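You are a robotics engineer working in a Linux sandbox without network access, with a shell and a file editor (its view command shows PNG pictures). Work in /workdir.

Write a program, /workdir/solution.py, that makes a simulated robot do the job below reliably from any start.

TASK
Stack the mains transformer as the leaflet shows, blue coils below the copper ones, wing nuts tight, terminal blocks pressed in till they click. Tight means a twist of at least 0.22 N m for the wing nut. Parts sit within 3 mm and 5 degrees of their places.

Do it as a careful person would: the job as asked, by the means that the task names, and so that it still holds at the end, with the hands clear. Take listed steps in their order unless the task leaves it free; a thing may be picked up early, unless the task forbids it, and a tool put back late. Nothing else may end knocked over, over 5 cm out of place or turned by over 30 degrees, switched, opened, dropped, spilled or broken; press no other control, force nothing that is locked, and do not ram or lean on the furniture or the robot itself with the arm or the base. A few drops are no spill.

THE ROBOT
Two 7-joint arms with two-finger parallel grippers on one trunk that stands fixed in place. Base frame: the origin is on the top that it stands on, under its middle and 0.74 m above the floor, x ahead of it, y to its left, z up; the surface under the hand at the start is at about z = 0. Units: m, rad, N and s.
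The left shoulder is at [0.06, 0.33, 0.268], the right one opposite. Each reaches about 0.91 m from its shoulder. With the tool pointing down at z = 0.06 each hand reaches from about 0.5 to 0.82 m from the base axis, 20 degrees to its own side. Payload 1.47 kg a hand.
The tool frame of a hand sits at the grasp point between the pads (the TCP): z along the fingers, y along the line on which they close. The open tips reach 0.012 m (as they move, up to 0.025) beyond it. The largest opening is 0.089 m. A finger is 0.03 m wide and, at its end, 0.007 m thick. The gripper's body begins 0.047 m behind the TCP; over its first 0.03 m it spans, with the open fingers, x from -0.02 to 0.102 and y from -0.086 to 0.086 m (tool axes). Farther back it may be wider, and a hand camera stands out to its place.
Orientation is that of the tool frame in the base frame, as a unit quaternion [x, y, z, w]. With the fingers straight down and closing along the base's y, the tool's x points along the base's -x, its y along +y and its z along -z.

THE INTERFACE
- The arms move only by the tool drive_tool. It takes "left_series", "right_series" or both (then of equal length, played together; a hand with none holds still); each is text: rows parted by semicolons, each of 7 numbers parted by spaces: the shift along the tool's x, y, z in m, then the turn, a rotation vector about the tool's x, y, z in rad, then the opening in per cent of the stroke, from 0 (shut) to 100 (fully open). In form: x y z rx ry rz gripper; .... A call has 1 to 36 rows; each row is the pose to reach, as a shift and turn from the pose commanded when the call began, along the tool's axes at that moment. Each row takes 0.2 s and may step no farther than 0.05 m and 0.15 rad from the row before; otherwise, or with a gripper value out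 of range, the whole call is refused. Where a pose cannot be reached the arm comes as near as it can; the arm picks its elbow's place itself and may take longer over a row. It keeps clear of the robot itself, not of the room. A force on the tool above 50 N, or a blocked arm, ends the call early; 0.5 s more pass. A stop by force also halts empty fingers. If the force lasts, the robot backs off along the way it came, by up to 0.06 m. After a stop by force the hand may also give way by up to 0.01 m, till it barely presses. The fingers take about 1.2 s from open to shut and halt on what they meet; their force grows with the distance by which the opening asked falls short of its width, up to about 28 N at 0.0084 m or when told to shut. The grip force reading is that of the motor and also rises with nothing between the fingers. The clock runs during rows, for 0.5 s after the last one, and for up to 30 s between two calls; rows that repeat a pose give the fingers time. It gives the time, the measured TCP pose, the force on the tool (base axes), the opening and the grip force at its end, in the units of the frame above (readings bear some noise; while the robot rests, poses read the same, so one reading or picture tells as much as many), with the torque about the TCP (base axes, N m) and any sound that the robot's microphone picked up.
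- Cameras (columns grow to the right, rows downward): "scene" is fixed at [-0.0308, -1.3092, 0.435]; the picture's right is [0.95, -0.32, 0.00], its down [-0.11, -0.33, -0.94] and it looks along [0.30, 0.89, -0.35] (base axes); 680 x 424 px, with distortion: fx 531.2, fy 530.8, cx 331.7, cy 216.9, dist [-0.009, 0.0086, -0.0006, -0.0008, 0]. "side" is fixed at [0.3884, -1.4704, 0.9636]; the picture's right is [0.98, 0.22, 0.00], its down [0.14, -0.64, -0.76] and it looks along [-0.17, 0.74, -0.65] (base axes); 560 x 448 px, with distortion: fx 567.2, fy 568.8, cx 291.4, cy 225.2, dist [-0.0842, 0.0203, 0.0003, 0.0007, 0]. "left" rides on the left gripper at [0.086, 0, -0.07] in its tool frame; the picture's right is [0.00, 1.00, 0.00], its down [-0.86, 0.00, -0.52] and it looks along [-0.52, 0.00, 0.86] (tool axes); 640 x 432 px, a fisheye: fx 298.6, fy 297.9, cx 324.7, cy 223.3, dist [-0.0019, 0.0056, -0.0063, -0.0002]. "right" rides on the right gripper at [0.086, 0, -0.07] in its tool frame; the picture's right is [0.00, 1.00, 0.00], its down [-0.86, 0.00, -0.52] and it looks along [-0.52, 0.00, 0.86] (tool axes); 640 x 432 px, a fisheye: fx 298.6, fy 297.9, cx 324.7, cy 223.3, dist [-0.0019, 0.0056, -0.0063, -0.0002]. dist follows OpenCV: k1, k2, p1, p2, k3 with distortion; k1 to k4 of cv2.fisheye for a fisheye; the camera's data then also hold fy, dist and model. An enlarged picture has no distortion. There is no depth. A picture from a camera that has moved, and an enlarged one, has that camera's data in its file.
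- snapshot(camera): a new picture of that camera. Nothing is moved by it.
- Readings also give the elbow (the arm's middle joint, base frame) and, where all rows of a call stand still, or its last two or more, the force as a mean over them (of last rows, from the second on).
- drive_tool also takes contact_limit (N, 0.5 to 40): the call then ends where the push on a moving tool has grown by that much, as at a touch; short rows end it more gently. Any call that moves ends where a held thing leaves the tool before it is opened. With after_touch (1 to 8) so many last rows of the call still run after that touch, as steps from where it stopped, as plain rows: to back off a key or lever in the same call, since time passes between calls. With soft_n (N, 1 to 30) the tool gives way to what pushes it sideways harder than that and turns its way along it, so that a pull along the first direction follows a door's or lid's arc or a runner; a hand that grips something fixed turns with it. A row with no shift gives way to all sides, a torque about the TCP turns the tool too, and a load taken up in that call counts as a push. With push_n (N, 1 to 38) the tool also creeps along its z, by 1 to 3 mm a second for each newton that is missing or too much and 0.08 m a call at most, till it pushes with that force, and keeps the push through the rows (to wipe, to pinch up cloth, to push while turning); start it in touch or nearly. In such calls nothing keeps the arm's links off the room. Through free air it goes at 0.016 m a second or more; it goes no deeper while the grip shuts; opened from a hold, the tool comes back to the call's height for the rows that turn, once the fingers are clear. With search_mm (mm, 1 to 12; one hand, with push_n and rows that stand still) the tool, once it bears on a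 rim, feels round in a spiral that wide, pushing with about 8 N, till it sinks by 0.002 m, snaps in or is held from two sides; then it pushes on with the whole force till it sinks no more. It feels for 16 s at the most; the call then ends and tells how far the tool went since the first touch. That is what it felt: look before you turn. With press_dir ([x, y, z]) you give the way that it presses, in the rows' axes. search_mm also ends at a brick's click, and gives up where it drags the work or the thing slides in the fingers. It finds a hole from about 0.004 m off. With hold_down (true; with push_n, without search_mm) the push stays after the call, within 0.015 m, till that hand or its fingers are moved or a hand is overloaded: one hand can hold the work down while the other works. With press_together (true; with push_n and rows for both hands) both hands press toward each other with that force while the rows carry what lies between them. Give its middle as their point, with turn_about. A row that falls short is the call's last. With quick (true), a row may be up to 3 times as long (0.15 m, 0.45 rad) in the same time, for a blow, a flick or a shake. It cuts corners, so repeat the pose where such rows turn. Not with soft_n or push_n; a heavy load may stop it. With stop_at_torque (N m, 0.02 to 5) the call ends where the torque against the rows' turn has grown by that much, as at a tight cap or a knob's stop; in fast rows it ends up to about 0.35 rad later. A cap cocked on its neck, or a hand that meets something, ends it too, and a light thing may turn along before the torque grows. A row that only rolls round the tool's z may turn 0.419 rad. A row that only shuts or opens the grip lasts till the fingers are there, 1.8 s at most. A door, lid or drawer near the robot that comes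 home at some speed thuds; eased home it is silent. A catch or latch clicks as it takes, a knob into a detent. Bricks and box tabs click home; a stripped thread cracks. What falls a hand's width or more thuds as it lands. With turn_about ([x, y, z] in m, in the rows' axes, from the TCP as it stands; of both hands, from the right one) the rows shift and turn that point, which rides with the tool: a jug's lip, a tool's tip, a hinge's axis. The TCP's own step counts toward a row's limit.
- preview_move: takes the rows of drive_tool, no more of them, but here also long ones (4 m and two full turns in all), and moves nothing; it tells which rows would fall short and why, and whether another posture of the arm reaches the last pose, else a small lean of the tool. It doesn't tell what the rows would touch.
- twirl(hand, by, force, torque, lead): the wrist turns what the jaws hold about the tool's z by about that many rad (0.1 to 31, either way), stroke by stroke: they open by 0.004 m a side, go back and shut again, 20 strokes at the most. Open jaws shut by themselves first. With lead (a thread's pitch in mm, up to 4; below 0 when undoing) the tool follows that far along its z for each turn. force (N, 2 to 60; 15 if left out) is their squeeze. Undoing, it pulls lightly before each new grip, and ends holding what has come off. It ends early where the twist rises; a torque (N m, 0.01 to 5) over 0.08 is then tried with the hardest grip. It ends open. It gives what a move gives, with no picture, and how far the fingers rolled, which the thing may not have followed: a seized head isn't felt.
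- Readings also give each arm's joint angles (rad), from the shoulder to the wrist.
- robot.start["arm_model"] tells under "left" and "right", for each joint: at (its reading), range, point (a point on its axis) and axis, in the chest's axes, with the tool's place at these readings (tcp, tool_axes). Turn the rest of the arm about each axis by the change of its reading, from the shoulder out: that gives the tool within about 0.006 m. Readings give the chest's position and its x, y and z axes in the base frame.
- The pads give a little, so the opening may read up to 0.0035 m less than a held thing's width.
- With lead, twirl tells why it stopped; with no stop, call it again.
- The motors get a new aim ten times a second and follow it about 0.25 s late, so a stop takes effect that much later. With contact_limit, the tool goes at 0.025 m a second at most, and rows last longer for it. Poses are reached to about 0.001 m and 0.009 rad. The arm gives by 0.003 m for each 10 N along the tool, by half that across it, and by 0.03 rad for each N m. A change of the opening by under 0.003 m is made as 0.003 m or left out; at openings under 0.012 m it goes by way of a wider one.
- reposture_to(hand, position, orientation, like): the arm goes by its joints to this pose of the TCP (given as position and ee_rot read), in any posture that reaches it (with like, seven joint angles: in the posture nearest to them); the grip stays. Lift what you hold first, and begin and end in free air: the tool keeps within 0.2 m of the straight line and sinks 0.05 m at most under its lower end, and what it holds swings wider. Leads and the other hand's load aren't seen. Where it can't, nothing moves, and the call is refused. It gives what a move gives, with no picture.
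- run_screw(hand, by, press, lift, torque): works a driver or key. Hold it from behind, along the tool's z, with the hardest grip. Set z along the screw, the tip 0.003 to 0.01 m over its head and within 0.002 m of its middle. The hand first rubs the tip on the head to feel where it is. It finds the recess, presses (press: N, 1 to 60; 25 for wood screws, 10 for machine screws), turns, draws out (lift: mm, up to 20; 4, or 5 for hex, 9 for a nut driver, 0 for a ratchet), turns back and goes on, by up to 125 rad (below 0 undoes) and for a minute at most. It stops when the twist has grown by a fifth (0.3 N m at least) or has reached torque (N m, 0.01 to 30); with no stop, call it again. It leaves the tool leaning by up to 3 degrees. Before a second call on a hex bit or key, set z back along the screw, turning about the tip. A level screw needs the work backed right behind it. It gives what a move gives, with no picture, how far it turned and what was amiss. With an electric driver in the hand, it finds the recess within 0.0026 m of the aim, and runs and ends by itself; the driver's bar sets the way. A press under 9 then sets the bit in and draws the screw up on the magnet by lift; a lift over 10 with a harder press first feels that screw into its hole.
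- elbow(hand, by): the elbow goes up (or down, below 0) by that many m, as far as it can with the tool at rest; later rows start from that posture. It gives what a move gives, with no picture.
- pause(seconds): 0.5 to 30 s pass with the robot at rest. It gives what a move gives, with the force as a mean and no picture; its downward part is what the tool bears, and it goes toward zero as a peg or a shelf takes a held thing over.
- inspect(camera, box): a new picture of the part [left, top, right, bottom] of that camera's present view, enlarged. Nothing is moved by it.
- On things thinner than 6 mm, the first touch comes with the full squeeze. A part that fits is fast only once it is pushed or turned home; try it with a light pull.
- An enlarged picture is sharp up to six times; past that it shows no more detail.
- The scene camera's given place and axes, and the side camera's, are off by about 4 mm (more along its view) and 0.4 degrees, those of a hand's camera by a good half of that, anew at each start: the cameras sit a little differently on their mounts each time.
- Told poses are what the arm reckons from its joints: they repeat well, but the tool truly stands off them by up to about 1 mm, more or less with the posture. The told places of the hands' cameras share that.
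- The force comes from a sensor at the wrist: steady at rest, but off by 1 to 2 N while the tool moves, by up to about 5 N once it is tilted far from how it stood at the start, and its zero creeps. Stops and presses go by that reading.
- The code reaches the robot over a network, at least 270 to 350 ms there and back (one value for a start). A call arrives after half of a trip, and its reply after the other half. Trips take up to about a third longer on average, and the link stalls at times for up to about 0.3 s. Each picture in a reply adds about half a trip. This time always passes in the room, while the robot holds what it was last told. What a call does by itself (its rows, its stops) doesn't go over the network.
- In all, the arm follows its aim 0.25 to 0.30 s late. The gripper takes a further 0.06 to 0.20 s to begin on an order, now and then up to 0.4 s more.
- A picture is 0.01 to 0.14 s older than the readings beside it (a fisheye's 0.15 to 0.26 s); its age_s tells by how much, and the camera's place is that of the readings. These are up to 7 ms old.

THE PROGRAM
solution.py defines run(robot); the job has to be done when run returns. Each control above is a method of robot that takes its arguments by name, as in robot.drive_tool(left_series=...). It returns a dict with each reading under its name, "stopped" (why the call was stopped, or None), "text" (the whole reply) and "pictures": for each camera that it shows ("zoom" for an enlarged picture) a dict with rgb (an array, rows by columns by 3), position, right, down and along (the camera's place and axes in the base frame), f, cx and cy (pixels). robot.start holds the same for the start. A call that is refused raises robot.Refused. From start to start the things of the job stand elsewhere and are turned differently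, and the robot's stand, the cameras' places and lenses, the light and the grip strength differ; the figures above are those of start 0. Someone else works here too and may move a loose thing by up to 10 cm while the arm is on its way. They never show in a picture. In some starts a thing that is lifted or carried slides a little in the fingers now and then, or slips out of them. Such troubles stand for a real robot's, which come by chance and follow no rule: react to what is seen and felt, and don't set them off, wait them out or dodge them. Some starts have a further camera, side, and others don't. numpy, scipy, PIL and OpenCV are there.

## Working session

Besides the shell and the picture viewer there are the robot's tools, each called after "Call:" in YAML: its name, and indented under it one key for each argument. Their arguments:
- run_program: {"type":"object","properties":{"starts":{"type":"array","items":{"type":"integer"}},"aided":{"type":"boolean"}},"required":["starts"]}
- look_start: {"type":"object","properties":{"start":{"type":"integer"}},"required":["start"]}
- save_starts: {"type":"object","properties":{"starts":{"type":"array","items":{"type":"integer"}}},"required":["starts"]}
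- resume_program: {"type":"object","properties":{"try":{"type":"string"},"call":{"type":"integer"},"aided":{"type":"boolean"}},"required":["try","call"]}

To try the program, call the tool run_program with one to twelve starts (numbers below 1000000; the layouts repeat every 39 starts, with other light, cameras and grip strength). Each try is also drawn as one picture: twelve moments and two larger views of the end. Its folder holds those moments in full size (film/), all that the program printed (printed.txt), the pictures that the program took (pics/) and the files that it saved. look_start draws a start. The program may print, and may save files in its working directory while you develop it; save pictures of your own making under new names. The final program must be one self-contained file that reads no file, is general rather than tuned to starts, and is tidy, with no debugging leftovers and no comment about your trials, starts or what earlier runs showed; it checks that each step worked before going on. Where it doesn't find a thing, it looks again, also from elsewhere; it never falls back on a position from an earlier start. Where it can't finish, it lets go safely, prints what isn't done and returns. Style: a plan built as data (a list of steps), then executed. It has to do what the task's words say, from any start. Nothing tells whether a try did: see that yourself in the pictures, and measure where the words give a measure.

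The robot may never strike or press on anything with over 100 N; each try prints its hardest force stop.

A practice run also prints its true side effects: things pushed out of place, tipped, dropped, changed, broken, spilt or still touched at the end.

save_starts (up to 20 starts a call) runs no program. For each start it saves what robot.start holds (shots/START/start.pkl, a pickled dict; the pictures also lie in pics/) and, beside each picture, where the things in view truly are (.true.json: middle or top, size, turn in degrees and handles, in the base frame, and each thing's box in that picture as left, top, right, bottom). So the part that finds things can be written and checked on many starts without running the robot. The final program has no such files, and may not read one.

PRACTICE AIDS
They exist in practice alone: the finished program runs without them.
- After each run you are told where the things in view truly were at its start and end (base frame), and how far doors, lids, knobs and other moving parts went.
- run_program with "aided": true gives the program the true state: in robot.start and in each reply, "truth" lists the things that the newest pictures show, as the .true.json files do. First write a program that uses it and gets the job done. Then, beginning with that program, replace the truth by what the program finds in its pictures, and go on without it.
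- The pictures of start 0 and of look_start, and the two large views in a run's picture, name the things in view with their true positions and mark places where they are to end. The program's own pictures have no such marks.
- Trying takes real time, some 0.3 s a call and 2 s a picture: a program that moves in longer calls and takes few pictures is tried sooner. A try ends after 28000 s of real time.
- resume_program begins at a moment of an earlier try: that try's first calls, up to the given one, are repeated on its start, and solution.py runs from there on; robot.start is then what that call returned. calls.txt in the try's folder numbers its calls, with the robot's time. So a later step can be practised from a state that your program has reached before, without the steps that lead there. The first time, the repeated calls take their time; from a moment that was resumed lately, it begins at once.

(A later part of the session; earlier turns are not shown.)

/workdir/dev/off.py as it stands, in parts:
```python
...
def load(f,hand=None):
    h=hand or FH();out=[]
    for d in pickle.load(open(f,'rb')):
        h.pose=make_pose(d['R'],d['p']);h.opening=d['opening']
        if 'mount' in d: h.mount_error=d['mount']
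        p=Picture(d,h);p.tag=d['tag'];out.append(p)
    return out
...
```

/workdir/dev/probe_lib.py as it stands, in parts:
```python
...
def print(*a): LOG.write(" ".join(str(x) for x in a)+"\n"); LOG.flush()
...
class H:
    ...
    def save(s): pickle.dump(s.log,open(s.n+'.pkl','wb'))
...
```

View /workdir/pics/ends.png

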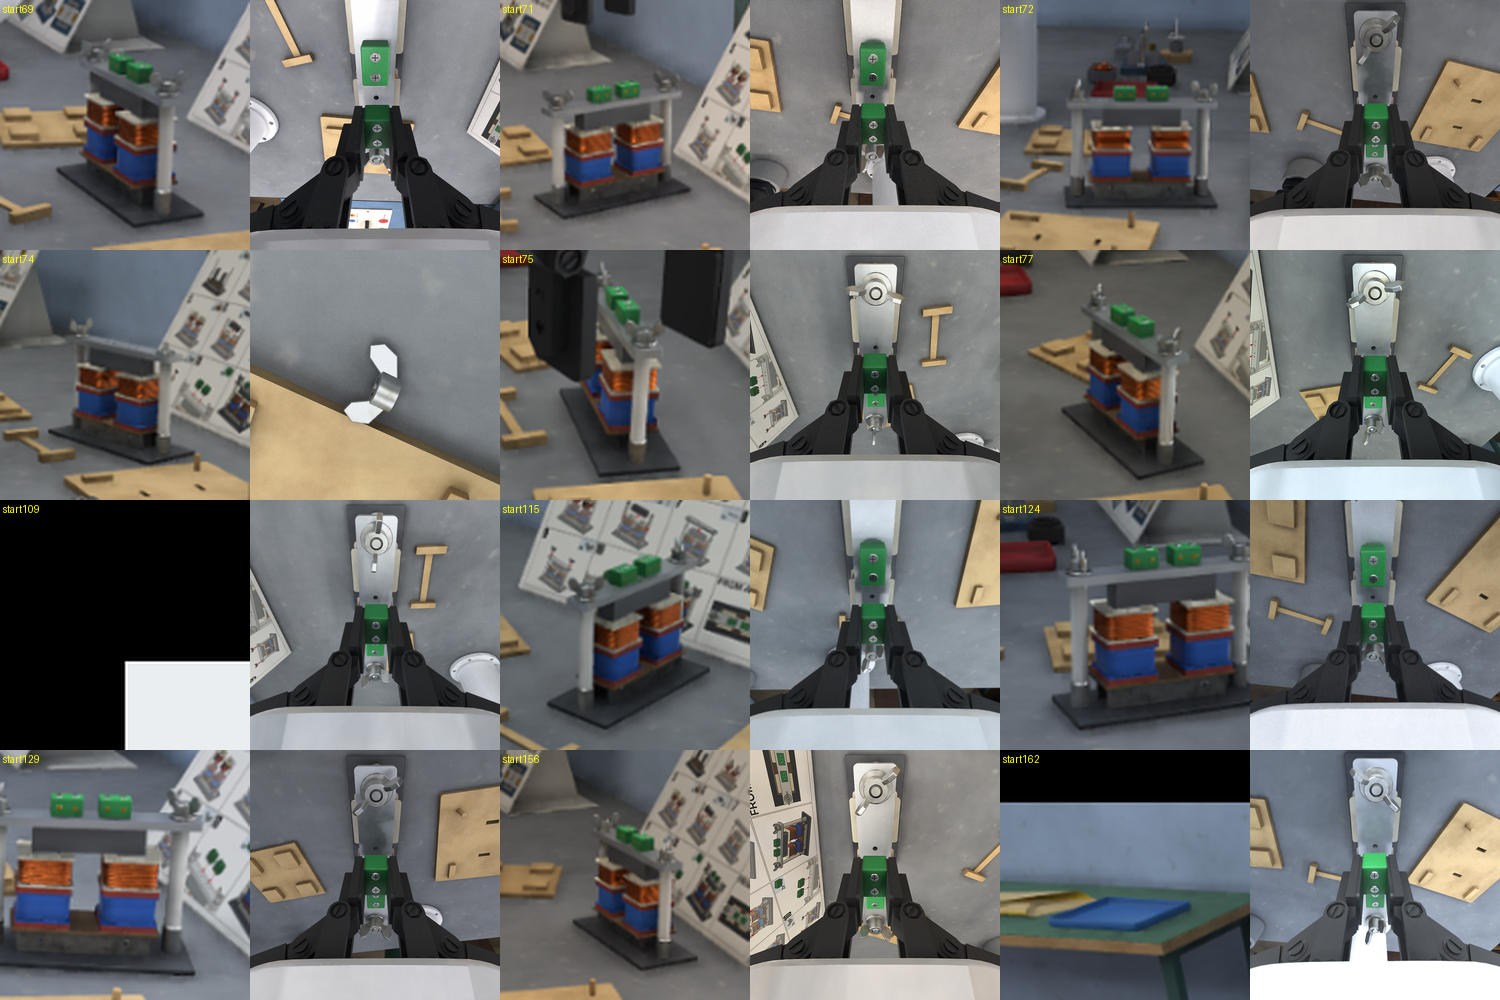

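```bash
cd /workdir && cat src/f_planner.py
```

```text
# ---------------------------------------------------------------- choosing grips and routes

LEANS = (math.radians(-32), math.radians(62))
FINGER_ROOM, LET_GO_ROOM = 6 * MM, 3 * MM       # between a pad and the part, going in and coming out
PAD_HALF_WIDTH, TIP_THICKNESS, TIP_CLEAR = 15.5 * MM, 7 * MM, 0.7 * MM
ASLANT = 0.17                                   # how far the closing axis may be off the level
LOOK_HEIGHT, CARRY_HEIGHT, HIGH_UP = 70 * MM, 70 * MM, 0.25
EXTRA_LEG, GOOD_ROUTE, BAD_ROUTE = 1.5, 2.0, 11.0
ALL_ROUND = list(itertools.product(np.arange(24) * math.pi / 12, np.radians(np.arange(-30, 61, 15))))


@dataclass(eq=False)
class Grip:
    tool: np.ndarray        # in the part's frame
    width: float            # 0 for shut tips that only bear on the part
    cost: float
    rough: bool = False     # whether the part may well shift as the fingers close


@dataclass(eq=False)
class Seat:
    """Where a part is to go. It is lowered the last rise over or into the holder."""
    pose: np.ndarray        # in the frame of the holder, or of the base if there is none
    holder: Thing = None
    rise: float = 0.0
    leans: tuple = LEANS

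    @property
    def place(self):
        return self.holder.pose @ self.pose if self.holder else self.pose

    def settled(self, shape):
        """How a part lies once it is let go here; one that can roll will."""
        if self.holder:
            return self.place
        return max(similar_poses(shape, levelled(shape, self.place, 0)), key=lambda each: round(abs(each[2, X]), 2))

    def holds(self, thing):
        """Whether the thing sits in the seat, or is so nearly on a leg or stud that it cannot be elsewhere."""
        miss = (thing.pose - self.place)[:3, 3]
        if thing.shape.spins:
            return np.hypot(*miss[:2]) < 4 * MM and -11 * MM < miss[Z] < 3 * MM and thing.pose[2, Z] > 0.99
        askew = min(angle_between(thing.pose, self.place @ same) for same in thing.shape.alike)
        sideways, turned = (4 * MM, 0.15) if self.rise else (2 * MM, 0.05)
        return np.linalg.norm(miss / (sideways, sideways, 3 * MM)) < 1 and askew < turned


@dataclass(eq=False)
class Leg:
    """One carry of a part, from where it lies to a seat."""
    thing: Thing
    hand: Hand
    grip: Grip
    seat: Seat
    last: bool
    views: list = ()        # pictures of the seat's holder
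    taken_at: np.ndarray = None

    @property
    def start(self):
        return self.thing.pose @ self.grip.tool

    @property
    def end(self):
        return self.seat.place @ self.grip.tool


def best_cover(patch, floors, bite=0.0):
    """Where the middle of the pads' tip goes (tool x, z) for both pads to cover the patch, clear of the floors,
    and how well they do: 1 for all of it, and a little more for going deeper by up to bite."""
    tips = np.dstack(np.meshgrid(np.arange(-16, 16.1, 1), np.arange(-8, 16.1, 0.25))).reshape(-1, 2) * MM
    tips += patch[:, ::2].mean(0)
    for down, depth in floors:
        tips = tips[tips @ down + PAD_HALF_WIDTH * abs(down[0]) <= depth + 1e-6]
    if not len(tips):
        return None, 0.0
    offset = patch[:, ::2] - tips[:, None]
    inside = np.clip(np.minimum(PAD_HALF_WIDTH - abs(offset[..., 0]), -offset[..., 1]) / (3.5 * MM), 0, 1)
    cover = np.min([inside[:, side * (patch[:, Y] - patch[:, Y].mean()) > -1 * MM].mean(1) for side in (1, -1)], 0)
    cover += 25 * np.clip(tips[:, 1] - patch[:, Z].max() - 3.5 * MM, 0, bite)
    best = np.argmax(cover - 2 * abs(tips[:, 0] - patch[:, X].mean()) - tips[:, 1])
    return tips[best], float(cover[best])


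@functools.cache
def grips_of(kind):
    """All ways to hold a part with the closing axis about level and the tips clear of what it lies on."""
    shape, grips = SHAPES[kind], {}
    for faces, sign, angle in ((faces, *way) for faces in shape.pinches
                               for way in itertools.product((1, -1), faces.angles)):
        axis, ahead = sign * faces.axis, np.eye(3)[Z if abs(faces.axis[Z]) < 0.5 else Y]
        frame = make_pose(np.stack([np.cross(axis, ahead), axis, ahead], 1), (0, 0, 0)) @ turn(Y, angle)
        lying = [side @ frame for side in undersides(shape)]
        floors = [(-pose[2, :3:2], pose[2, 3] - abs(pose[2, Y]) * (faces.width / 2 + TIP_THICKNESS) + dip)
                  for pose in lying if abs(pose[2, Y]) < ASLANT and LEANS[0] < lean_of(pose) < LEANS[1]
                  for dip in {-TIP_CLEAR, shape.dip or -TIP_CLEAR}]
        for from_and_to in itertools.combinations_with_replacement(floors, 2):
            tip, cover = best_cover(to_local(frame, faces.patch), from_and_to, shape.bite)
            if cover > shape.least_cover:
                tool = frame @ shift(tip[0], 0, tip[1] - tip_reach(faces.width))
                if spares(kind, tool, faces.width):
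                    grips[np.round(tool, 5).tobytes()] = Grip(tool, faces.width, 2.5 * (1 - cover) + faces.cost)
    return list(grips.values())


def spares(kind, tool, width):
    """Whether the open hand keeps clear of the part."""
    return clearance(moved_balls(tool, hand_balls(width + 2 * FINGER_ROOM)), [Thing(kind, np.eye(4))]) > 2 * MM


def rough_grips(thing, shallow):
    """Pinches from all round on whatever lies between the pads, with the tips that far above the part's
    lowest point. They serve only to move it out of a corner."""
    grips = []
    points = skin_of(thing.shape, thing.pose)
    depth = thing.pose[2, 3] - points[:, Z].min() - shallow
    for heading, lean in ALL_ROUND:
        frame = tool_pose(thing.pose[:3, 3], heading, lean)
        local = to_local(frame, points)
        local = local[np.linalg.norm(local, axis=1) < 0.06]
        tip, cover = best_cover(local, [(-frame[2, :3:2], depth)])
        if cover > 0.08:
            across = local[(abs(local[:, X] - tip[0]) < PAD_HALF_WIDTH) & (local[:, Z] < tip[1] + 2 * MM), Y]
            width = 2 * MM * math.ceil(np.ptp(across) / (2 * MM))
            middle = (across.min() + across.max()) / 2
            tool = inverse(thing.pose) @ frame @ shift(tip[0], middle, tip[1] - tip_reach(width))
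            if width < STROKE - 2 * FINGER_ROOM and spares(thing.kind, tool, width):
                grips.append(Grip(tool, width, 2.5 * (1 - cover), True))
    narrowest = min((grip.width for grip in grips), default=0)
    return [replace(grip, cost=grip.cost + min(14 * (grip.width / narrowest - 1), 6)) for grip in grips]


def touches(thing):
    """Ways for the shut finger tips to bear on top of a part, so as to slide it. A nut is apt to roll away."""
    middle = to_world(thing.pose, np.average(thing.shape.inner, 0, thing.shape.bulk))
    top = (*middle[:2], skin_of(thing.shape, thing.pose)[:, Z].max())
    tools = [tool_pose(top, heading, lean) @ shift(PAD_HALF_WIDTH * np.sign(lean), 0, -tip_reach(0))
             for heading, lean in ALL_ROUND]
    return [Grip(inverse(thing.pose) @ tool, 0.0, 10.0 * thing.shape.spins, True) for tool in tools]


class Planner:
    """Finds the hand, the grip and the stops by which a part gets to its seat."""

    def __init__(self, bench, hands):
        self.bench, self.hands = bench, hands
        self.failed = []        # hands and the tool poses at which they had no luck
        self.corners = []       # places from which parts had to be moved first

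    def tool_costs(self, hand, tools, width, thing, pose, rise, placing):
        """What speaks against working at the tool poses, coming down from above (inf: impossible)."""
        joints, costs = hand.arm.solve_many(tools)
        for other, tool in self.failed:
            if other is hand:
                costs += 2 * (np.linalg.norm((tools - tool)[:, :3] * (0.1, 0.1, 0.1, 1), axis=(1, 2)) < 0.045)
        good = np.flatnonzero(np.isfinite(costs))
        if len(good):
            tools, top = tools[good], rise + (LOOK_HEIGHT / 2 if placing else LOOK_HEIGHT)
            obstacles, floor = self.bench.obstacles(hand, thing), floor_of(thing.shape, pose) + 1.5 * MM
            room, way = LET_GO_ROOM if placing else FINGER_ROOM, np.c_[way_up(tools), np.zeros(len(tools))][:, None]
            balls = moved_balls(tools, np.vstack([tip_balls(width), hand_balls(width + 2 * room)]))
            balls = np.hstack([balls, hand.arm.link_balls(joints[good])]) + thing.shape.dip * placing * way
            under = clearance(balls, obstacles, below=floor)
            beside = np.min([clearance(balls + height * way, obstacles, above=floor)
                             for height in np.linspace(0, top, 2 + int(top / 0.025))], 0)
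            squeeze = np.maximum(-0.6 * MM - under, 1.5 * MM - beside)
            costs[good] += (0.5 * hand.arm.solve_many(raised(tools, top, way[:, 0, :3]))[1]
                            + 1.8 * abs(lean_of(tools)) + 2 * abs(tools[:, 2, Y])
                            + np.clip(1 - beside / (12 * MM), 0, 1) + (squeeze > 0) * (6 + squeeze / MM))
            costs[good[squeeze > (0 if placing else 2 * MM)]] = np.inf
        return costs

    def costs(self, thing, poses, placing, rise=0.0, allowed=LEANS, grips=None):
        """Costs by pose, hand and grip of taking the thing from, or putting it in, each of the poses."""
        grips = grips or grips_of(thing.kind)
        widths = np.array([grip.width for grip in grips])
        tools = np.array(poses)[:, None] @ np.array([grip.tool for grip in grips])
        leans = lean_of(tools)
        usable = ((abs(tools[..., 2, Y]) < ASLANT + slant_of(thing.shape, poses[-1]))
                  & (leans > allowed[0] - 0.03) & (leans < allowed[1] + 0.03))
        costs = np.full((len(self.hands), *usable.shape), np.inf)
        for width in set(widths[usable.any(0)]):
            chosen = usable & (widths == width)
            first, back = alike_among(tools[chosen], 0.2 * MM)
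            for k, hand in enumerate(self.hands):
                costs[k, chosen] = self.tool_costs(hand, tools[chosen][first], width, thing, poses[0], rise,
                                                   placing)[back]
        return costs.swapaxes(0, 1) + [grip.cost / 2 for grip in grips]

    def stops(self, thing, seat, sides):
        """Groups of seats in which the thing could wait for another grip, the likeliest first."""
        groups = []
        for board in self.bench.of_kind("board") if thing.kind == "terminal" else []:
            for side in (1, -1):
                slot = shift(0, side * 35 * MM, BOARD_TOP + 8 * MM)
                if clearance(np.r_[(board.pose @ slot)[:3, 3], 0.02][None], self.bench.besides(board, thing)) > 0:
                    groups.append([Seat(slot @ turn(Z, angle), board, 7 * MM) for angle in (0, math.pi)])
        halfway = (thing.pose[:2, 3] + 2 * seat.place[:2, 3]) / 3
        for spot in itertools.islice(self.bench.free_spots(thing, halfway), 12):
            groups.append([Seat(spot @ turn(Z, k * math.pi / 6) @ side) for side in sides for k in range(12)])
        shunned = self.corners + [tool for _, tool in self.failed]
        return sorted(groups, key=lambda group: sum(gap_between(group[0].place, pose) < 0.08 for pose in shunned))

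    def leg(self, thing, costs, seat, last):
        hand, grip = np.unravel_index(costs.argmin(), costs.shape)
        return Leg(thing, self.hands[hand], grips_of(thing.kind)[grip], seat, last)

    def first_leg(self, thing, seat):
        """The first leg of the cheapest route, of up to four legs, from where the thing is to the seat."""
        start = self.costs(thing, [thing.pose], False)[0]
        seats = [replace(seat, pose=seat.pose @ same)
                 for same in (symmetries(12) if thing.shape.spins else thing.shape.alike)]
        ends = self.costs(thing, [each.place for each in seats], True, seat.rise, seat.leans)
        if np.isinf(ends).all():
            raise GiveUp(f"no hand can reach the {thing.kind}'s place")
        direct = (start + ends).min((1, 2))
        best, leg = direct.min(), self.leg(thing, start + ends[direct.argmin()], seats[direct.argmin()], True)
        stops, puts, takes = [], ends[:0], ends[:0]
        for count, group in enumerate(self.stops(thing, seat, standing_poses(thing.shape))):
            if best < GOOD_ROUTE + 1.5 * count or np.isinf(start).all():
                break
            stops += group
            puts = np.vstack([puts, self.costs(thing, [stop.place for stop in group], True, group[0].rise)])
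            takes = np.vstack([takes, self.costs(thing, [stop.settled(thing.shape) for stop in group], False)])
            onward = ends.min(0)        # by hand and grip, from holding the thing to its seat
            for _ in range(3):
                by_stop = puts + EXTRA_LEG + (takes + onward).min((1, 2), keepdims=True)
                onward = np.minimum(onward, by_stop.min(0))
            routes = (start + by_stop).min((1, 2))
            if routes.min() < best:
                index = routes.argmin()
                best, leg = routes[index], self.leg(thing, start + by_stop[index], stops[index], False)
        with contextlib.suppress(Lost):
            taking = start[self.hands.index(leg.hand), grips_of(thing.kind).index(leg.grip)]
            if np.isinf(best) or best > BAD_ROUTE and taking > BAD_ROUTE / 2:
                return self.out_of_corner(thing, seat)
        if np.isinf(best):
            raise Lost(f"no hand can take the {thing.kind} as it seems to lie")
        return leg

    def out_of_corner(self, thing, seat):
        """A leg that gets the thing into the open, by sliding it or with any grip that gets at it."""
        self.corners.append(thing.pose)
        height = 2 * (thing.pose[2, 3] - lowest_of(thing.shape, thing.pose))
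        rough = [rough_grips(thing, TIP_CLEAR + share * height) for share in (0, 0.3, 0.55)]
        options = [(grips, self.costs(thing, [thing.pose], False, grips=grips)[0])
                   for grips in (grips_of(thing.kind), touches(thing), *rough) if grips]
        for grips, start in sorted(options, key=lambda option: option[1].min() + 2 * option[0][0].rough):
            with contextlib.suppress(GiveUp):
                if grips[0].width:
                    return self.to_stop(thing, thing.pose, seat, grips, start)
                return self.slide(thing, grips, start)
        raise Lost(f"no hand gets at the {thing.kind}")

    def slide(self, thing, grips, start):
        """A leg that slides the thing to where it can be taken, and pushes nothing else on the way."""
        skin = np.pad(skin_of(thing.shape, np.eye(4)), ((0, 0), (0, 1)))
        others, floor = [*self.bench.besides(thing), self.bench.room], floor_of(thing.shape, thing.pose) + 1.5 * MM
        ways = [turn(Z, k * math.pi / 8)[:2, X] * far for k in range(16) for far in (0.035, 0.07)]
        tracks = np.array([[shift(*share * way) @ thing.pose for share in np.linspace(0, 1, 9)] for way in ways])
        rooms = clearance(moved_balls(tracks, skin), others, above=floor)
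        free = (rooms.min(1) > min(rooms[0, 0], 2 * MM) - 0.5 * MM) & [self.bench.covers(end) for end in tracks[:, -1]]
        if free.any() and np.isfinite(start).any():
            middles, ends = tracks[free, 4], tracks[free, -1]
            again = np.minimum(self.costs(thing, ends, False).min((1, 2)), BAD_ROUTE) - rooms[free, -1] / (15 * MM)
            on_the_way = np.maximum(*(self.costs(thing, poses, False, grips=grips) for poses in (middles, ends)))
            costs = start + on_the_way / 2 + again[:, None, None]
            end, hand, grip = np.unravel_index(costs.argmin(), costs.shape)
            if np.isfinite(costs.min()):
                return Leg(thing, self.hands[hand], grips[grip], Seat(ends[end]), False)
        raise GiveUp(f"the {thing.kind} cannot be slid away")

    def to_stop(self, thing, taken_at, seat, grips, start):
        """A leg that just sets the thing down elsewhere; start has the costs by hand and grip of holding it."""
        as_taken = make_pose(taken_at[:3, :3], (0, 0, taken_at[2, 3] - lowest_of(thing.shape, taken_at)))
        sides = [*standing_poses(thing.shape) * (not grips[0].rough), as_taken]
        legs = []
        for group in self.stops(thing, seat, sides) if np.isfinite(start).any() else []:
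            costs = start + self.costs(thing, [stop.place for stop in group], True, group[0].rise, grips=grips)
            if np.isfinite(costs.min()):
                again = self.costs(thing, [stop.settled(thing.shape) for stop in group], False).min((1, 2))
                costs += np.minimum(again, BAD_ROUTE)[:, None, None]
                stop, hand, grip = np.unravel_index(costs.argmin(), costs.shape)
                legs.append((costs.min() + 0.3 * len(legs),
                             Leg(thing, self.hands[hand], grips[grip], group[stop], False, taken_at=taken_at)))
                if costs.min() - start.min() < GOOD_ROUTE + 1.5 * len(legs):
                    break
        if not legs:
            raise GiveUp(f"there is no way to set the {thing.kind} down elsewhere")
        return min(legs, key=lambda entry: entry[0])[1]

    def way_out(self, leg):
        """A leg that sets the hand's load down with the grip that it has."""
        start = np.array([[0 if hand is leg.hand else np.inf] for hand in self.hands])
        return self.to_stop(leg.thing, leg.taken_at, leg.seat, [leg.grip], start)

    def hands_for(self, place):
        """The hands, first the one that is more at ease pointing straight down on the place."""
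        def cost(hand):
            radius, bearing = polar(place, hand.arm.base)[:2]
            tools = np.array([raised(tool_pose(place[:3, 3], bearing), height) for height in (0.02, 0.07)])
            return min(hand.arm.solve(tools)[1].sum(), 9 + radius) - 0.5 * hand.calibrated
        return sorted(self.hands, key=cost)

    def are_free(self, hand, poses):
        """For each pose, whether the hand can be there, clear of all things."""
        joints, costs = hand.arm.solve(poses)
        balls = np.hstack([moved_balls(poses, hand.balls()), hand.arm.link_balls(joints)])
        return np.isfinite(costs) & (clearance(balls, self.bench.obstacles(hand, hand.load)) > 2 * MM)

    def forearm_room(self, hand):
        """How far the forearm, held as it is now, would be from all things once the hand has come down."""
        balls = hand.arm.link_balls(hand.joints[None])[0] - (0, 0, LOOK_HEIGHT, 0)
        return clearance(balls, self.bench.besides(hand.load)[1:])

    def retreat(self, hand, goal):
        """A way to one side and up, for a hand that cannot simply rise; the side toward the goal comes first."""
        start, ahead = hand.aim, math.atan2(*(goal - hand.aim)[1::-1, 3])
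        upright = tool_pose(start[:3, 3], heading_of(start))
        for step, angle, pose in itertools.product((0.08, 0.16), (0, 0.9, -0.9, 1.8, -1.8, math.pi), (start, upright)):
            aside = shift(step * math.cos(ahead + angle), step * math.sin(ahead + angle)) @ pose
            poses = between(start, aside) + between(aside, raised(aside, max(HIGH_UP + 0.03 - aside[2, 3], 0.02)))
            if self.are_free(hand, np.array(poses)).all() and hand.would_reach(poses):
                return poses
        return []

    def path(self, hand, end, onward=()):
        """A swing of the wrist round the arm's base, high enough above all things, to the end pose."""
        balls, obstacles = hand.balls(), self.bench.obstacles(hand, hand.load)
        paths = []
        for bulge in (0.0, -0.08, 0.08, -0.16, 0.16, -0.28):
            poses = hand.arc_to(end, bulge)
            count, shares = len(poses), np.linspace(0, 1, len(poses))
            spread = moved_balls(poses, balls)
            lowest = (spread[..., 2] - spread[..., 3]).min(1)
            lifts = np.maximum(CARRY_HEIGHT - lowest, 0) if count > 3 else np.zeros(count)
            margins = np.clip(np.minimum(shares, 1 - shares) * count * 6 * MM, 1 * MM, 18 * MM)
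            for _ in range(16):
                spread = moved_balls(np.array([raised(*pair) for pair in zip(poses, lifts)]), balls)
                blocked = clearance(spread, obstacles) < margins
                lifts += 0.02 * blocked
                if not blocked.any():
                    break
            heights = np.pad(poses[:, 2, 3] + lifts, 1, mode="edge")
            poses[:, 2, 3] = np.max([heights[:-2], heights[1:-1], heights[2:]], 0)
            joints, costs = hand.arm.solve(poses[1:])
            if not blocked.any() and clearance(hand.arm.link_balls(joints), obstacles[:-1]).min() > 0:
                paths.append((min(costs.max(), 9) + 10 * lifts.max() + 2 * abs(bulge), [*poses, end]))
                if paths[-1][0] < 1.2:
                    break
        for _, poses in sorted(paths, key=lambda entry: entry[0]):
            if hand.would_reach([*poses, *onward]):
                return poses
        return None
```

```bash
cd /workdir && sed -n '/    def drag(self/,/^    def [a-ce-z]/p' src/g_worker.py; sed -n '/    def find_again(self/,/^    def [a-eg-z]/p' src/g_worker.py;  sed -n '/    def look_at(self/,/^    def [a-km-z]/p' src/g_worker.py; sed -n '/    def take(self/,/^    def [a-su-z]/p' src/g_worker.py; grep -n "LEGS_A_PART =" -B2 -A6 src/g_worker.py; sed -n 560,700p runs/054_start74/calls.txt | awk '{printf "%s:%s ", $1, substr($4,1,2)}'; cat dev/vm.py | head -20
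```

```text
    def drag(self, leg):
        """Bears on the part with the shut finger tips and slides it along."""
        hand, thing, touch, way = leg.hand, leg.thing, leg.start, (leg.end - leg.start)[:3, 3]
        depth = min(np.ptp(skin_of(thing.shape, thing.pose)[:, Z]) - 1 * MM, 12 * MM)
        hand.asked = 0
        self.travel(hand, raised(touch, LOOK_HEIGHT / 2), [touch, leg.end])
        self.planner.failed.append((hand, touch))
        if 0.7 * MM < hand.lower(raised(touch, -depth), 2, 1 * MM) < depth + 6 * MM:
            hand.drive(between(hand.aim, shift(*way) @ hand.aim, 3 * MM), push_n=4,
                       press_dir=(-hand.aim[2, :3]).tolist())
            thing.pose = shift(*(hand.pose - touch)[:2, 3]) @ thing.pose
        hand.rise(LOOK_HEIGHT / 2)

    def viewpoint(self, leg, side):
    def find_again(self, thing):
        self.bench.things.remove(thing)
        return self.seek(thing.kind, thing.pose)

    def measure_load(self, hand):
    def look_at(self, hand, thing):
        """Measures a thing that lies free from close by, and tells whether it is there."""
        picture = hand.zoom(thing.pose[:3, 3], 2 * thing.shape.radius + 0.03)
        shape, expected = thing.shape, thing.pose
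        shows_heading = len(shape.alike) < 24 or abs(expected[2, Z]) < 0.9
        for span, angle in ((7 * MM, 0.12), (16 * MM, 0.5)):
            fits = []
            for thing.pose in similar_poses(shape, expected):
                self.measure(thing, [picture], ON_TOP, (span, span, 0, 0, 0, angle * shows_heading))
                fits.append((thing.score - 0.1 * bool(fits), thing.pose))
            thing.score, thing.pose = max(fits, key=lambda fit: fit[0])
            if thing.score > GOOD_SUPPORT:
                break
        return thing.score > (FAINT_SUPPORT if thing.sure else SEEN_SUPPORT)

    def look_wide(self, place):
        return self.look_about(np.array([*place[:2, 3], 0.03]), FROM_AFAR, 0.4)

    def clues(self, kind, near):
    def take(self, leg):
        thing, hand, width, planned, way = leg.thing, leg.hand, leg.grip.width, leg.start, way_up(leg.start)
        hand.asked = width + 2 * FINGER_ROOM
        self.travel(hand, raised(planned, LOOK_HEIGHT, way), [raised(planned, LOOK_HEIGHT / 2, way), planned])
        if not self.look_at(hand, thing):
            raise Lost(f"the {thing.kind} is not where it was")
        grasp = leg.start
        if gap_between(grasp, planned) > 7 * MM or angle_between(grasp, planned) > 0.12:
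            raise Replan(f"the {thing.kind} lies a little differently")
        thing.sure = False
        hand.follow([raised(grasp, 45 * MM, way)])
        short = hand.lower(raised(grasp, 4 * MM, way), 3, 3 * MM, way) + 4 * MM
        if short < 6 * MM:
            sunk_tips = moved_balls(raised(grasp, -3 * MM, way), tip_balls(width))
            on_floor = clearance(sunk_tips, self.bench.obstacles(hand, thing)) < -1.5 * MM
            feel = 4 * MM * (leg.grip.cost > SHALLOW_GRIP and on_floor)
            short = hand.lower(raised(grasp, -feel, way), 2, 1 * MM - feel / 8, way) - feel
        if short > 2.5 * MM:
            hand.follow([raised(grasp, LOOK_HEIGHT, way)])
            raise Blocked(f"the fingers met something beside the {thing.kind}")
        hand.empty = max(width - 7 * MM, EMPTY) if not leg.grip.rough else EMPTY
        hand.set_fingers(max(hand.empty - 5 * MM, 0))
        if hand.opening < hand.empty or abs(hand.opening - width + 1 * MM) > 2.5 * MM and not leg.grip.rough:
            hand.set_fingers(width + 2 * FINGER_ROOM)
            hand.follow([raised(grasp, LOOK_HEIGHT, way)])
            raise Trouble(f"the fingers did not close on the {thing.kind}")
        hand.load, leg.taken_at, hand.in_hand = thing, thing.pose, inverse(hand.pose) @ thing.pose
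        hand.in_hand = make_pose(inverse(leg.grip.tool)[:3, :3], hand.in_hand[:3, 3])
        hand.in_hand[1, 3] = inverse(leg.grip.tool)[1, 3]
        hand.gripped = hand.in_hand

    def drag(self, leg):
8-STROKE_END, FAST_ROLL, TIGHT = 1.3, 0.4, 0.36
9-NUT_DOWN, STROKES_A_NUT = (BAR_TOP + 3 + 10.5) * MM, 36
10:CLICK_PUSH, LEGS_A_PART = 26, 24
11-TRIFLES = ("nut", "terminal", "washer", "spacer")       # light enough to be knocked aside by a falling part
12-SHALLOW_GRIP = 0.6      # for a grip that costs more, the finger tips feel for the floor
13-STANDING = np.array([1.5 * MM, 1.5 * MM, 0.7 * MM, 0.003, 0.003, 0.02])
14-FEELERS = MM * np.array([(0, 0), (1, 0), (-1, 0), (0, 1), (0, -1), (1.2, 1.2), (-1.2, 1.2), (-1.2, -1.2), (1.2, -1.2)])
15-# Hand, place of the TCP and heading for pictures of the bench; the second round looks from elsewhere.
16-SURVEYS = [[("left", 0.33, 0.17, 0), ("left", 0.36, 0.4, 0), ("right", 0.33, -0.8, 0), ("right", 0.33, -0.55, 0),
560:dr 561:dr 562:dr 563:dr 564:dr 565:dr 566:dr 567:dr 568:dr 569:dr 570:in 571:dr 572:pr 573:dr 574:dr 575:el 576:pr 577:dr 578:in 579:pr 580:dr 581:in 582:pr 583:dr 584:in 585:pr 586:dr 587:in 588:pr 589:dr 590:in 591:pr 592:dr 593:in 594:pr 595:dr 596:in 597:pr 598:dr 599:in 600:pr 601:dr 602:in 603:pr 604:dr 605:dr 606:in 607:pr 608:dr 609:in 610:pr 611:dr 612:in 613:pr 614:dr 615:in 616:pr 617:dr 618:dr 619:in 620:pr 621:dr 622:in 623:pr 624:dr 625:in 626:pr 627:dr 628:in 629:pr 630:dr 631:in 632:pr 633:dr 634:in 635:pr 636:dr 637:in 638:pr 639:dr 640:in 641:pr 642:dr 643:in 644:pr 645:dr 646:in 647:pr 648:dr 649:in 650:pr 651:dr 652:in 653:pr 654:dr 655:dr 656:dr 657:dr 658:pr 659:dr 660:in 661:pr 662:dr 663:in 664:pr 665:dr 666:in 667:pr 668:dr 669:in 670:pr 671:dr 672:in 673:pr 674:dr 675:in 676:pr 677:dr 678:in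 679:pr 680:dr 681:in 682:pr 683:dr 684:dr 685:dr 686:dr 687:pr 688:dr 689:in 690:pr 691:dr 692:in 693:pr 694:dr 695:in 696:pr 697:dr 698:in 699:pr 700:dr from off import *
def loadm(run,n):
    d=pickle.load(open(glob.glob(f'/workdir/runs/{int(run):03d}_*/v/{int(n):03d}.pkl')[0] if str(run).isdigit() else f'/workdir/runs/{run}/v/{int(n):03d}.pkl','rb'))
    pics=[];oth=[Thing(*o) for o in d['others']]
    for p in d['pics']:
        h=FH();h.pose=p['tool'];h.opening=p['opening'];h.mount_error=p['mount'];h.in_hand=p.get('in_hand');h.load=oth[d['load'][0]] if d.get('load') else None
        pics.append(Picture(dict(p,rgb=cv2.imdecode(p['jpg'],1)),h))
    return d,pics,oth
if __name__=='__main__':
    ims=[]
    for n in sys.argv[2:]:
        d,pics,oth=loadm(sys.argv[1],n)
        ims+=[draw(p,[Thing(d['kind'],d['after'])],oth) for p in pics]
    mont(ims,'/workdir/pics/m1.png',min(3,len(ims)),.8 if len(ims)>2 else 1)
```

```bash
cd /workdir && python3 - <<'EOF'
import glob,json,numpy as np
from PIL import Image,ImageDraw
fs=sorted(glob.glob('runs/054_start74/pics/*_zoom.png'),key=lambda f:int(f.split('/')[-1].split('_')[0]))
fs=[f for f in fs if int(f.split('/')[-1].split('_')[0])>=575][:48]
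M=Image.new('RGB',(8*190,6*190))
for k,f in enumerate(fs):
    t=Image.open(f).convert('RGB').resize((190,190),Image.LANCZOS)
    j=json.load(open(f[:-3]+'json'))
    ImageDraw.Draw(t).text((2,2),f.split('/')[-1][:-9]+' '+str(np.round(j['position'],3)),fill='yellow');M.paste(t,(190*(k%8),190*(k//8)))
M.save('pics/m74.png')
print(j)
EOF
```

```text
{'position': [0.2548, -0.4707, 0.3899], 'right': [0.7891, -0.6143, -0.0002], 'down': [-0.5265, -0.6765, 0.515], 'along': [-0.3164, -0.4063, -0.8572], 'f': 427.0, 'cx': 327.0, 'cy': 474.4, 'age_s': 0.22}
```

View /workdir/pics/m74.png

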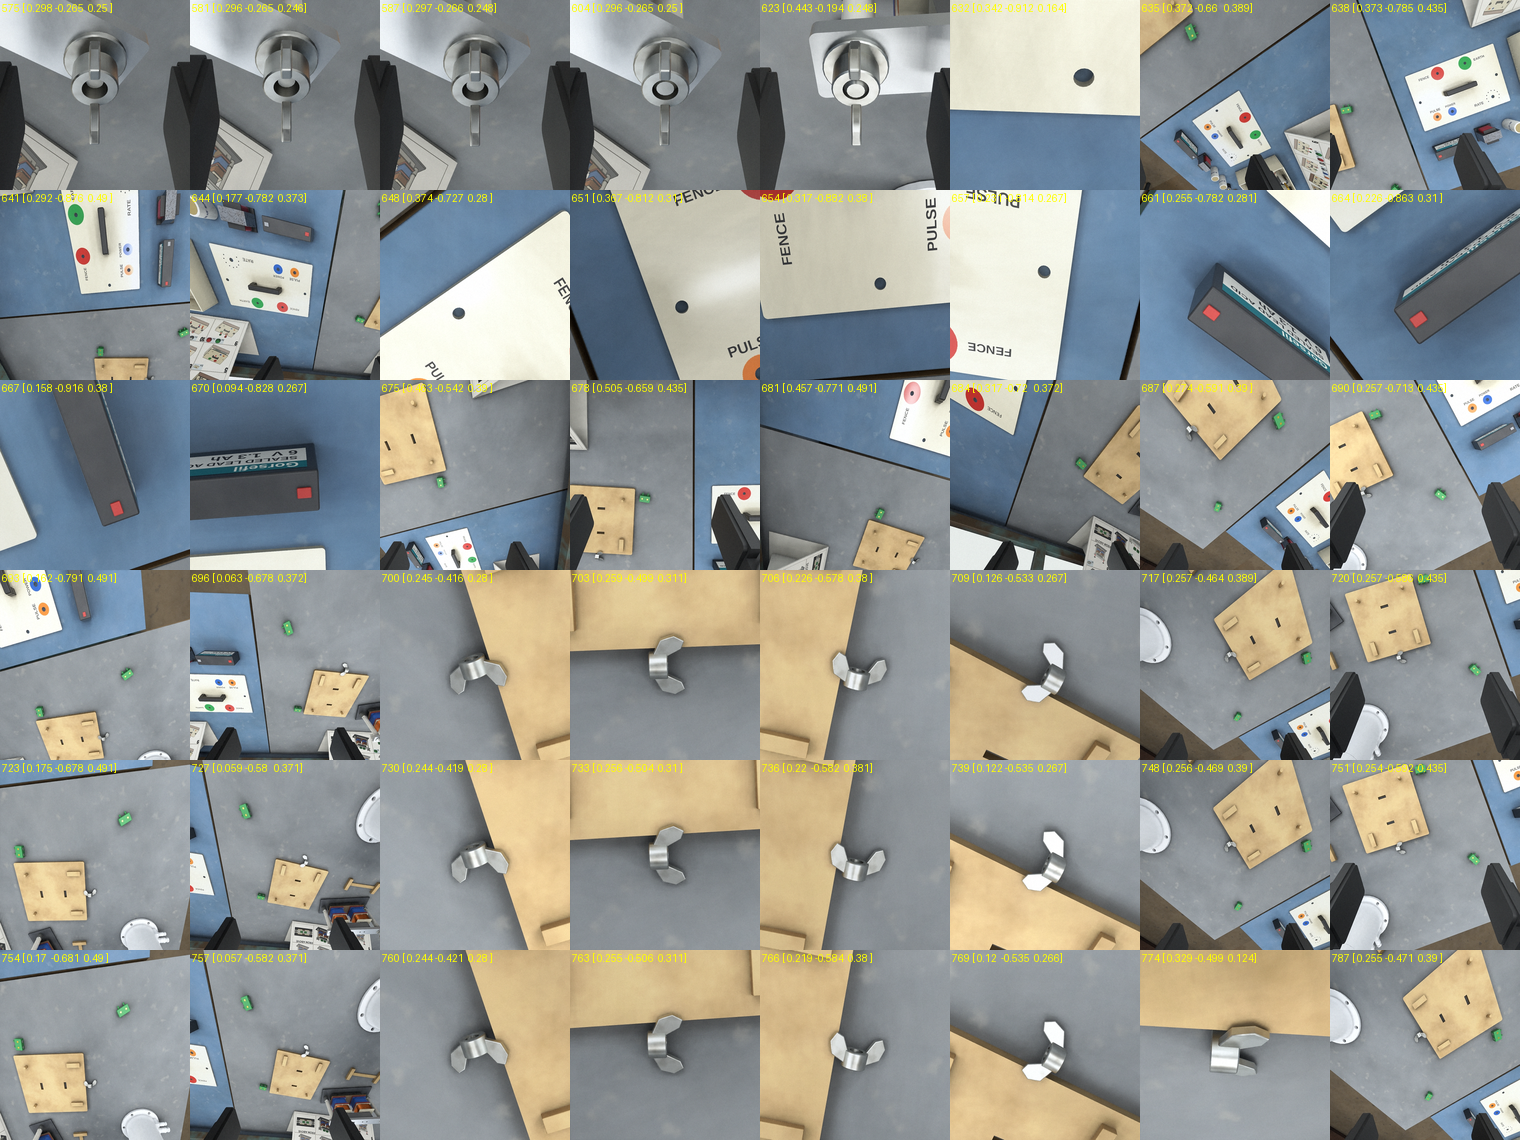

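```bash
cd /workdir; cat build.py; cat dev/hooks.py | head -120; cat dev/pl.py | head -40; ls -d runs/*_start35 runs/*_start113 2>/dev/null; for d in runs/*_start35; do echo $d; tail -4 $d/printed.txt | cut -c1-150; done; sed -n '652,660p;682,690p;745,752p' runs/054_start74/calls.txt | tr '\n' ';'
```

```text
import glob,sys,base64,pickle
# build.py [hooks] [other dev files] [RUN:CALL]  -- RUN:CALL embeds runs/RUN/v/stateCALL.pkl for resume_program
src=''.join(open(f).read() for f in sorted(glob.glob('/workdir/src/*.py')))
for extra in sys.argv[1:]:
    if ':' in extra:
        run,call=extra.split(':')[:2]; f=glob.glob(f'/workdir/runs/{run}*/v/state{int(call):04d}.pkl')[0]; raw=open(f,'rb').read()
        step=sum(bool(t[2]) for t in pickle.loads(raw)['things']) if extra.count(':')==1 else int(extra.split(':')[2])
        src+=f'\n_RESUME=({base64.b64encode(raw)!r},{step},{int(call)})\n'; print('resume',f,'at step',step)
    else: src+='\n\n'+open(f'/workdir/dev/{extra}.py').read()
compile(src,'solution.py','exec');open('/workdir/solution.py','w').write(src);print(len(src.splitlines()),'lines')
# ---- dev hooks
import time as _time, pickle as _pickle, traceback as _tb, os as _os
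_LOG=open('log.txt','w'); _T0=_time.time(); _ST={'calls':0,'clock':0,'n':0,'truth':None}
np.set_printoptions(suppress=True,precision=2,linewidth=200)
_os.makedirs('v',exist_ok=True)
def log(*a):
    _LOG.write('[%d %.0f %.0fs] '%(_ST['calls'],_ST['clock'],_time.time()-_T0)+' '.join(str(x) for x in a)+'\n');_LOG.flush()
def _d(T):
    return '(%.1f %.1f %.1f y%.1f t%.1f)'%(*(T[:3,3]*1e3),math.degrees(math.atan2(T[1,0],T[0,0])),math.degrees(math.acos(min(1,np.abs(T[2,:3]).max()))))
def _tool(T):
    return '(%.1f %.1f %.1f h%.0f l%.0f)'%(*(T[:3,3]*1e3),math.degrees(math.atan2(T[0,1],-T[1,1])),math.degrees(lean_of(T)))
class _Robot:
    def __init__(s,r): s._r=r; s.start=r.start; s.Refused=r.Refused
    def __getattr__(s,n):
        f=getattr(s._r,n)
        def g(**k):
            _ST['calls']+=1
            try: r=f(**k)
            except s._r.Refused as e:
                log('REFUSED',n,e);raise
            _ST['clock']=r.get('clock',_ST['clock'])
            if 'truth' in r and r['truth']: _ST['truth']=r['truth']
            if n=='preview_move':
                if 'fall short' in r['text']: log('  preview:',r['text'][:40]+' ... '+r['text'][-170:].replace('\n',' '))
            elif n not in('inspect','snapshot'):
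                h=k.get('hand') or ('left' if 'left_series' in k else 'right')
                T=make_pose(Rotation.from_quat(r[h+'_ee_rot']).as_matrix(),r[h+'_position'])
                opt={a:b for a,b in k.items() if 'series' not in a and a not in('like','orientation','position')}
                rows=k[h+'_series'].count(';')+1 if h+'_series' in k else ''
                ex={a:b for a,b in r.items() if a not in s.start and 'joints allow' not in a and a!='truth' and 'mean force' not in a and not a.startswith('stopped')}
                log('   .',n[:5],h[0],rows,opt or '',_tool(T),'op %.1f'%(r[h+'_opening']*1e3),'g%.0f'%r[h+'_gripper_force'],'F',r[h+'_ft_force'],'Tz',r[h+'_wrist_torque'][2],'Q'+','.join('%.1f'%q for q in r[h+'_joint angles'])+' e%.0f'%(r[h+'_elbow'][2]*100),(r['stopped'] or '').replace('the force on the tool changed by as much as was asked; the commanded pose now lies on the row','contact').replace(' hand)',')')[:110],ex or '')
            return r
        return g
def _wrap(cls,name,before=None,after=None):
    f=getattr(cls,name,None)
    if f is None: return
    def g(*a,**k):
        c=before(*a,**k) if before else None
        try: r=f(*a,**k)
        except Trouble as e:
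            if not hasattr(e,'seen'): e.seen=1; log('TROUBLE in',name,':',e)
            raise
        if after: after(r,c,*a,**k)
        return r
    setattr(cls,name,g)
def _draw(pic,thing,pose,others):
    im=(255*(pic.image/255)**.8).astype(np.uint8).copy()
    e=pic.visible_edges(thing.shape,pose,others)
    for u in pic.project(to_world(pose,e[:,:3])): cv2.circle(im,(int(u[0]*16),int(u[1]*16)),20,(255,0,255),-1,cv2.LINE_AA,4)
    return im
def _keep(pic):
    ok,jpg=cv2.imencode('.jpg',pic.data['rgb'],[1,95])
    return dict({k:v for k,v in pic.data.items() if k!='rgb'},jpg=jpg,tool=pic.tool,opening=pic.opening,mount=pic.hand.mount_error,in_hand=pic.hand.in_hand)
def _measured(r,c,w,thing,pictures,*a,**k):
    _ST['n']+=1;n=_ST['n'];others=w.bench.besides(thing)
    D=thing.pose[:3,3]-c[:3,3]
    log('  measure#%d'%n,thing.kind,r,'s%.2f'%thing.score,_d(thing.pose),'moved',D*1e3,'%.1fdeg'%math.degrees(angle_between(c,thing.pose)))
    _pickle.dump(dict(kind=thing.kind,before=c,after=thing.pose,args=a,kw=k,pics=[_keep(p) for p in pictures],others=[(t.kind,t.pose) for t in others],load=[i for i,t in enumerate(others) if t is pictures[0].hand.load]),open('v/%03d.pkl'%n,'wb'))
_wrap(Worker,'measure',lambda w,t,*a,**k:t.pose,_measured)
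_fit_load=fit_load
def fit_load(shape,gripped,picture,others):
    pose,score,slid=r=_fit_load(shape,gripped,picture,others);_ST['n']+=1;n=_ST['n'];kind=picture.hand.load.kind;t=picture.tool
    log('  LOAD#%d'%n,kind,'SLID' if slid else 'held','s%.2f'%score,(pose-gripped)[:3,3]@t[:3,:3]*1e3,np.degrees(to_twist(inverse(t)@pose@inverse(gripped)@t)[3:]))
    _pickle.dump(dict(kind=kind,before=gripped,after=pose,pics=[_keep(picture)],others=[(t.kind,t.pose) for t in others]),open('v/%03d.pkl'%n,'wb'))
    return r
_wrap(Planner,'first_leg',lambda *a:_time.time(),lambda r,c,p,t,s:log('LEG',t.kind,_d(t.pose),r.hand.name,'w%.0f'%(r.grip.width*1e3),_tool(t.pose@r.grip.tool),'->',_tool(r.seat.place@r.grip.tool),'last' if r.last else 'stop','%.1fs'%(_time.time()-c)))
_wrap(Worker,'calibrate',lambda w,h:h.calibrated,lambda r,c,w,h:c or log('CALIBRATED',h.name,h.calibrated,to_twist(h.mount_error)*1e3))
_wrap(Bench,'find',None,lambda r,c,b,kind,*a,**k:log('FIND',kind,['%s %.2f'%(_d(t.pose),t.score) for t in r]))
for _n in('drag','take','put','travel','swing','align','fit','straighten','seek','plug','screw','deliver','measure_holder','withdraw','tighten','run_down','measure_nut'):
    _wrap(Worker,_n,lambda *a,_n=_n,**k:log(' >',_n) if _n in('drag','put','straighten','seek','plug','screw','withdraw','tighten') else None)
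def _near_truth(thing):
    ts=[t for t in (_ST['truth'] or []) if isinstance(t,dict) and 'centre' in t]
    t=min(ts,key=lambda t:np.linalg.norm(np.array(t['centre'])-thing.pose[:3,3]),default=None)
    return t and (t['name'],t['centre'])
def _located(r,c,b,kind,guess,pictures):
    _ST['n']+=1;n=_ST['n']
    log('LOCATE#%d'%n,kind,'guess',_d(guess),'->',_d(r.pose),'slant %.0f s%.2f'%(math.degrees(slant_of(r.shape,r.pose)),r.score),len(pictures),'views %.0fs'%(_time.time()-c),_near_truth(r))
    _pickle.dump(dict(kind=kind,before=guess,after=r.pose,pics=[_keep(p) for p in pictures],others=[(t.kind,t.pose) for t in b.things]),open('v/%03d.pkl'%n,'wb'))
_wrap(Bench,'locate',lambda *a:_time.time(),_located)
def _searching(b,kind,near,pictures):
    _ST['n']+=1;n=_ST['n'];log('SEARCH#%d'%n,kind,near[:3,3]*1e3,len(pictures),'views')
    _pickle.dump(dict(kind=kind,before=near,after=near,pics=[_keep(p) for p in pictures],others=[(t.kind,t.pose) for t in b.things]),open('v/%03d.pkl'%n,'wb'))
_wrap(Bench,'guesses',_searching,lambda r,*a:log('  GUESSES',['%.0f %.0f %.0f s%.2f'%(*t.pose[:3,3]*1e3,t.score) for t in r[:4]]))
_wrap(Planner,'retreat',None,lambda r,*a:log('RETREAT',len(r)))
_W={}
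_wrap(Worker,'__init__',None,lambda r,c,w,*a:_W.update(w=w))
def _save_state(*a,**k):
    w=_W['w'];b=w.bench
    _pickle.dump(dict(things=[(t.kind,t.pose,(b.fitted[t].pose,b.fitted[t].holder.kind) if t in b.fitted else False,{k:v for k,v in vars(t).items() if k not in('kind','pose')}) for t in b.things],area=b.area,room=b.room.pose,mount={n:(h.mount_error,h.calibrated) for n,h in w.hands.items()},parked=[h.name for h in w.parked],start={k:v for k,v in w.robot.start.items() if k in('arm_model','chest axes','chest position')},hands={n:(h.aim,h.asked) for n,h in w.hands.items()}),open('v/state%04d.pkl'%_ST['calls'],'wb'))
_wrap(Planner,'first_leg',_save_state)
def _restore(w,blob):
    import base64
    st=_pickle.loads(base64.b64decode(blob));b=w.bench;b.things=[]
    for k,p,f,x in st['things']:
        t=Thing(k,p);vars(t).update(x);b.things.append(t)
        if f:b.fitted[t]=f
    for t,f in b.fitted.items(): b.fitted[t]=Seat(shift(z=t.level),b.things[1]) if f is True else Seat(f[0],b.of_kind(f[1])[0],.01*(t.kind!='yoke'))
    b.area=st['area'];b.room.pose=st['room']
    for n,(m,c) in st['mount'].items(): w.hands[n].mount_error,w.hands[n].calibrated=m,c
    w.parked={w.hands[n] for n in st['parked']}
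    for n,(a,o) in st.get('hands',{}).items(): w.hands[n].aim,w.hands[n].asked=a,o
_run=run
_RESUME=None
def run(robot):
    robot=_Robot(robot)
    if _RESUME:
        import base64
        blob,step,call=_RESUME; st=_pickle.loads(base64.b64decode(blob)); _ST['calls']=call
        print('resumed with',sorted(k for k in robot.start if 'left' not in k and 'right' not in k),list(robot.start['pictures']))
        robot.start=dict(robot.start); 
        for k,v in st.get('start',{}).items(): robot.start.setdefault(k,v)
        robot.start['pictures']=dict(robot.start.get('pictures') or {})
        for n in('left','right'):
            if n not in robot.start['pictures']: robot.start['pictures'][n]=robot.snapshot(camera=n)['pictures'][n]
        PLAN[:]=[('restore',lambda w:_restore(w,blob))]+PLAN[1+step+(step>16):]
    try: _run(robot)
    except Exception:
        log(_tb.format_exc());print(_tb.format_exc()[-300:])
    _save_state();log('END')
exec(open('/workdir/dev/off.py').read())
class OH:
    def __init__(s,name,start):
        s.name=name;s.arm=Arm(start["arm_model"][name], make_pose(np.transpose(start["chest axes"]), start["chest position"]));s.calibrated=True;s.load=None
def planner(d,call=None):
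    f=sorted(glob.glob(f'/workdir/runs/{d}/v/state*.pkl'))[-1] if call is None else f'/workdir/runs/{d}/v/state{call:04d}.pkl'
    st=pickle.load(open(f,'rb'));b=Bench();b.things=[]
    for k,p,f,x in st['things']:
        t=Thing(k,p);b.things.append(t)
        if f:b.fitted[t]=f
    for t,f in b.fitted.items(): b.fitted[t]=Seat(f[0],b.of_kind(f[1])[0])
    b.area=st['area'];b.room.pose=st['room']
    return Planner(b,[OH(n,st['start']) for n in('right','left')]),st
def tl(T): return '(%.1f %.1f %.1f h%.0f l%.0f)'%(*(T[:3,3]*1e3),math.degrees(math.atan2(T[0,1],-T[1,1])),math.degrees(lean_of(T)))
def why(p,hand,thing,pose,g,placing=False,rise=0):
    tool=pose@g.tool;j,c=hand.arm.solve(tool[None]);out=[tl(tool),'ik %.1f'%c[0],'up %.1f'%hand.arm.solve(raised(tool,.07)[None])[1][0],np.round(j[0],1)]
    for nm,balls in(('hand',moved_balls(tool,hand_balls(g.width+.012))),('link',hand.arm.link_balls(j)[0])):
        r=[(o.kind,round(1e3*min(clearance(balls+np.r_[0,0,h,0],[o]) for h in(0,.035,.07)))) for o in p.bench.obstacles(hand,thing)]
        out+=[nm,[x for x in r if x[1]<3]]
    return out
runs/048_start35
runs/048_start35
the copper coil stops short of its seat; trying again
the nut is not seen where it was put; looking for it
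the nut lies a little differently; trying again
the terminal lies a little differently; trying again
652 1500.4 s inspect;653 1515.3 s preview_move;654 1522.4 s drive_tool;655 1527.5 s drive_tool;656 1533.2 s drive_tool;657 1534.5 s drive_tool;658 1534.9 s preview_move;659 1539.1 s drive_tool;660 1539.5 s inspect;682 1621.1 s preview_move;683 1626.4 s drive_tool;684 1631.6 s drive_tool;685 1637.4 s drive_tool;686 1638.7 s drive_tool;687 1639.3 s preview_move;688 1644.0 s drive_tool;689 1644.4 s inspect;690 1645.0 s preview_move;745 1842.2 s inspect;746 1842.8 s preview_move;747 1846.6 s drive_tool;748 1847.0 s inspect;749 1866.9 s preview_move;750 1871.9 s drive_tool;751 1872.2 s inspect;752 1874.0 s drive_tool;
```

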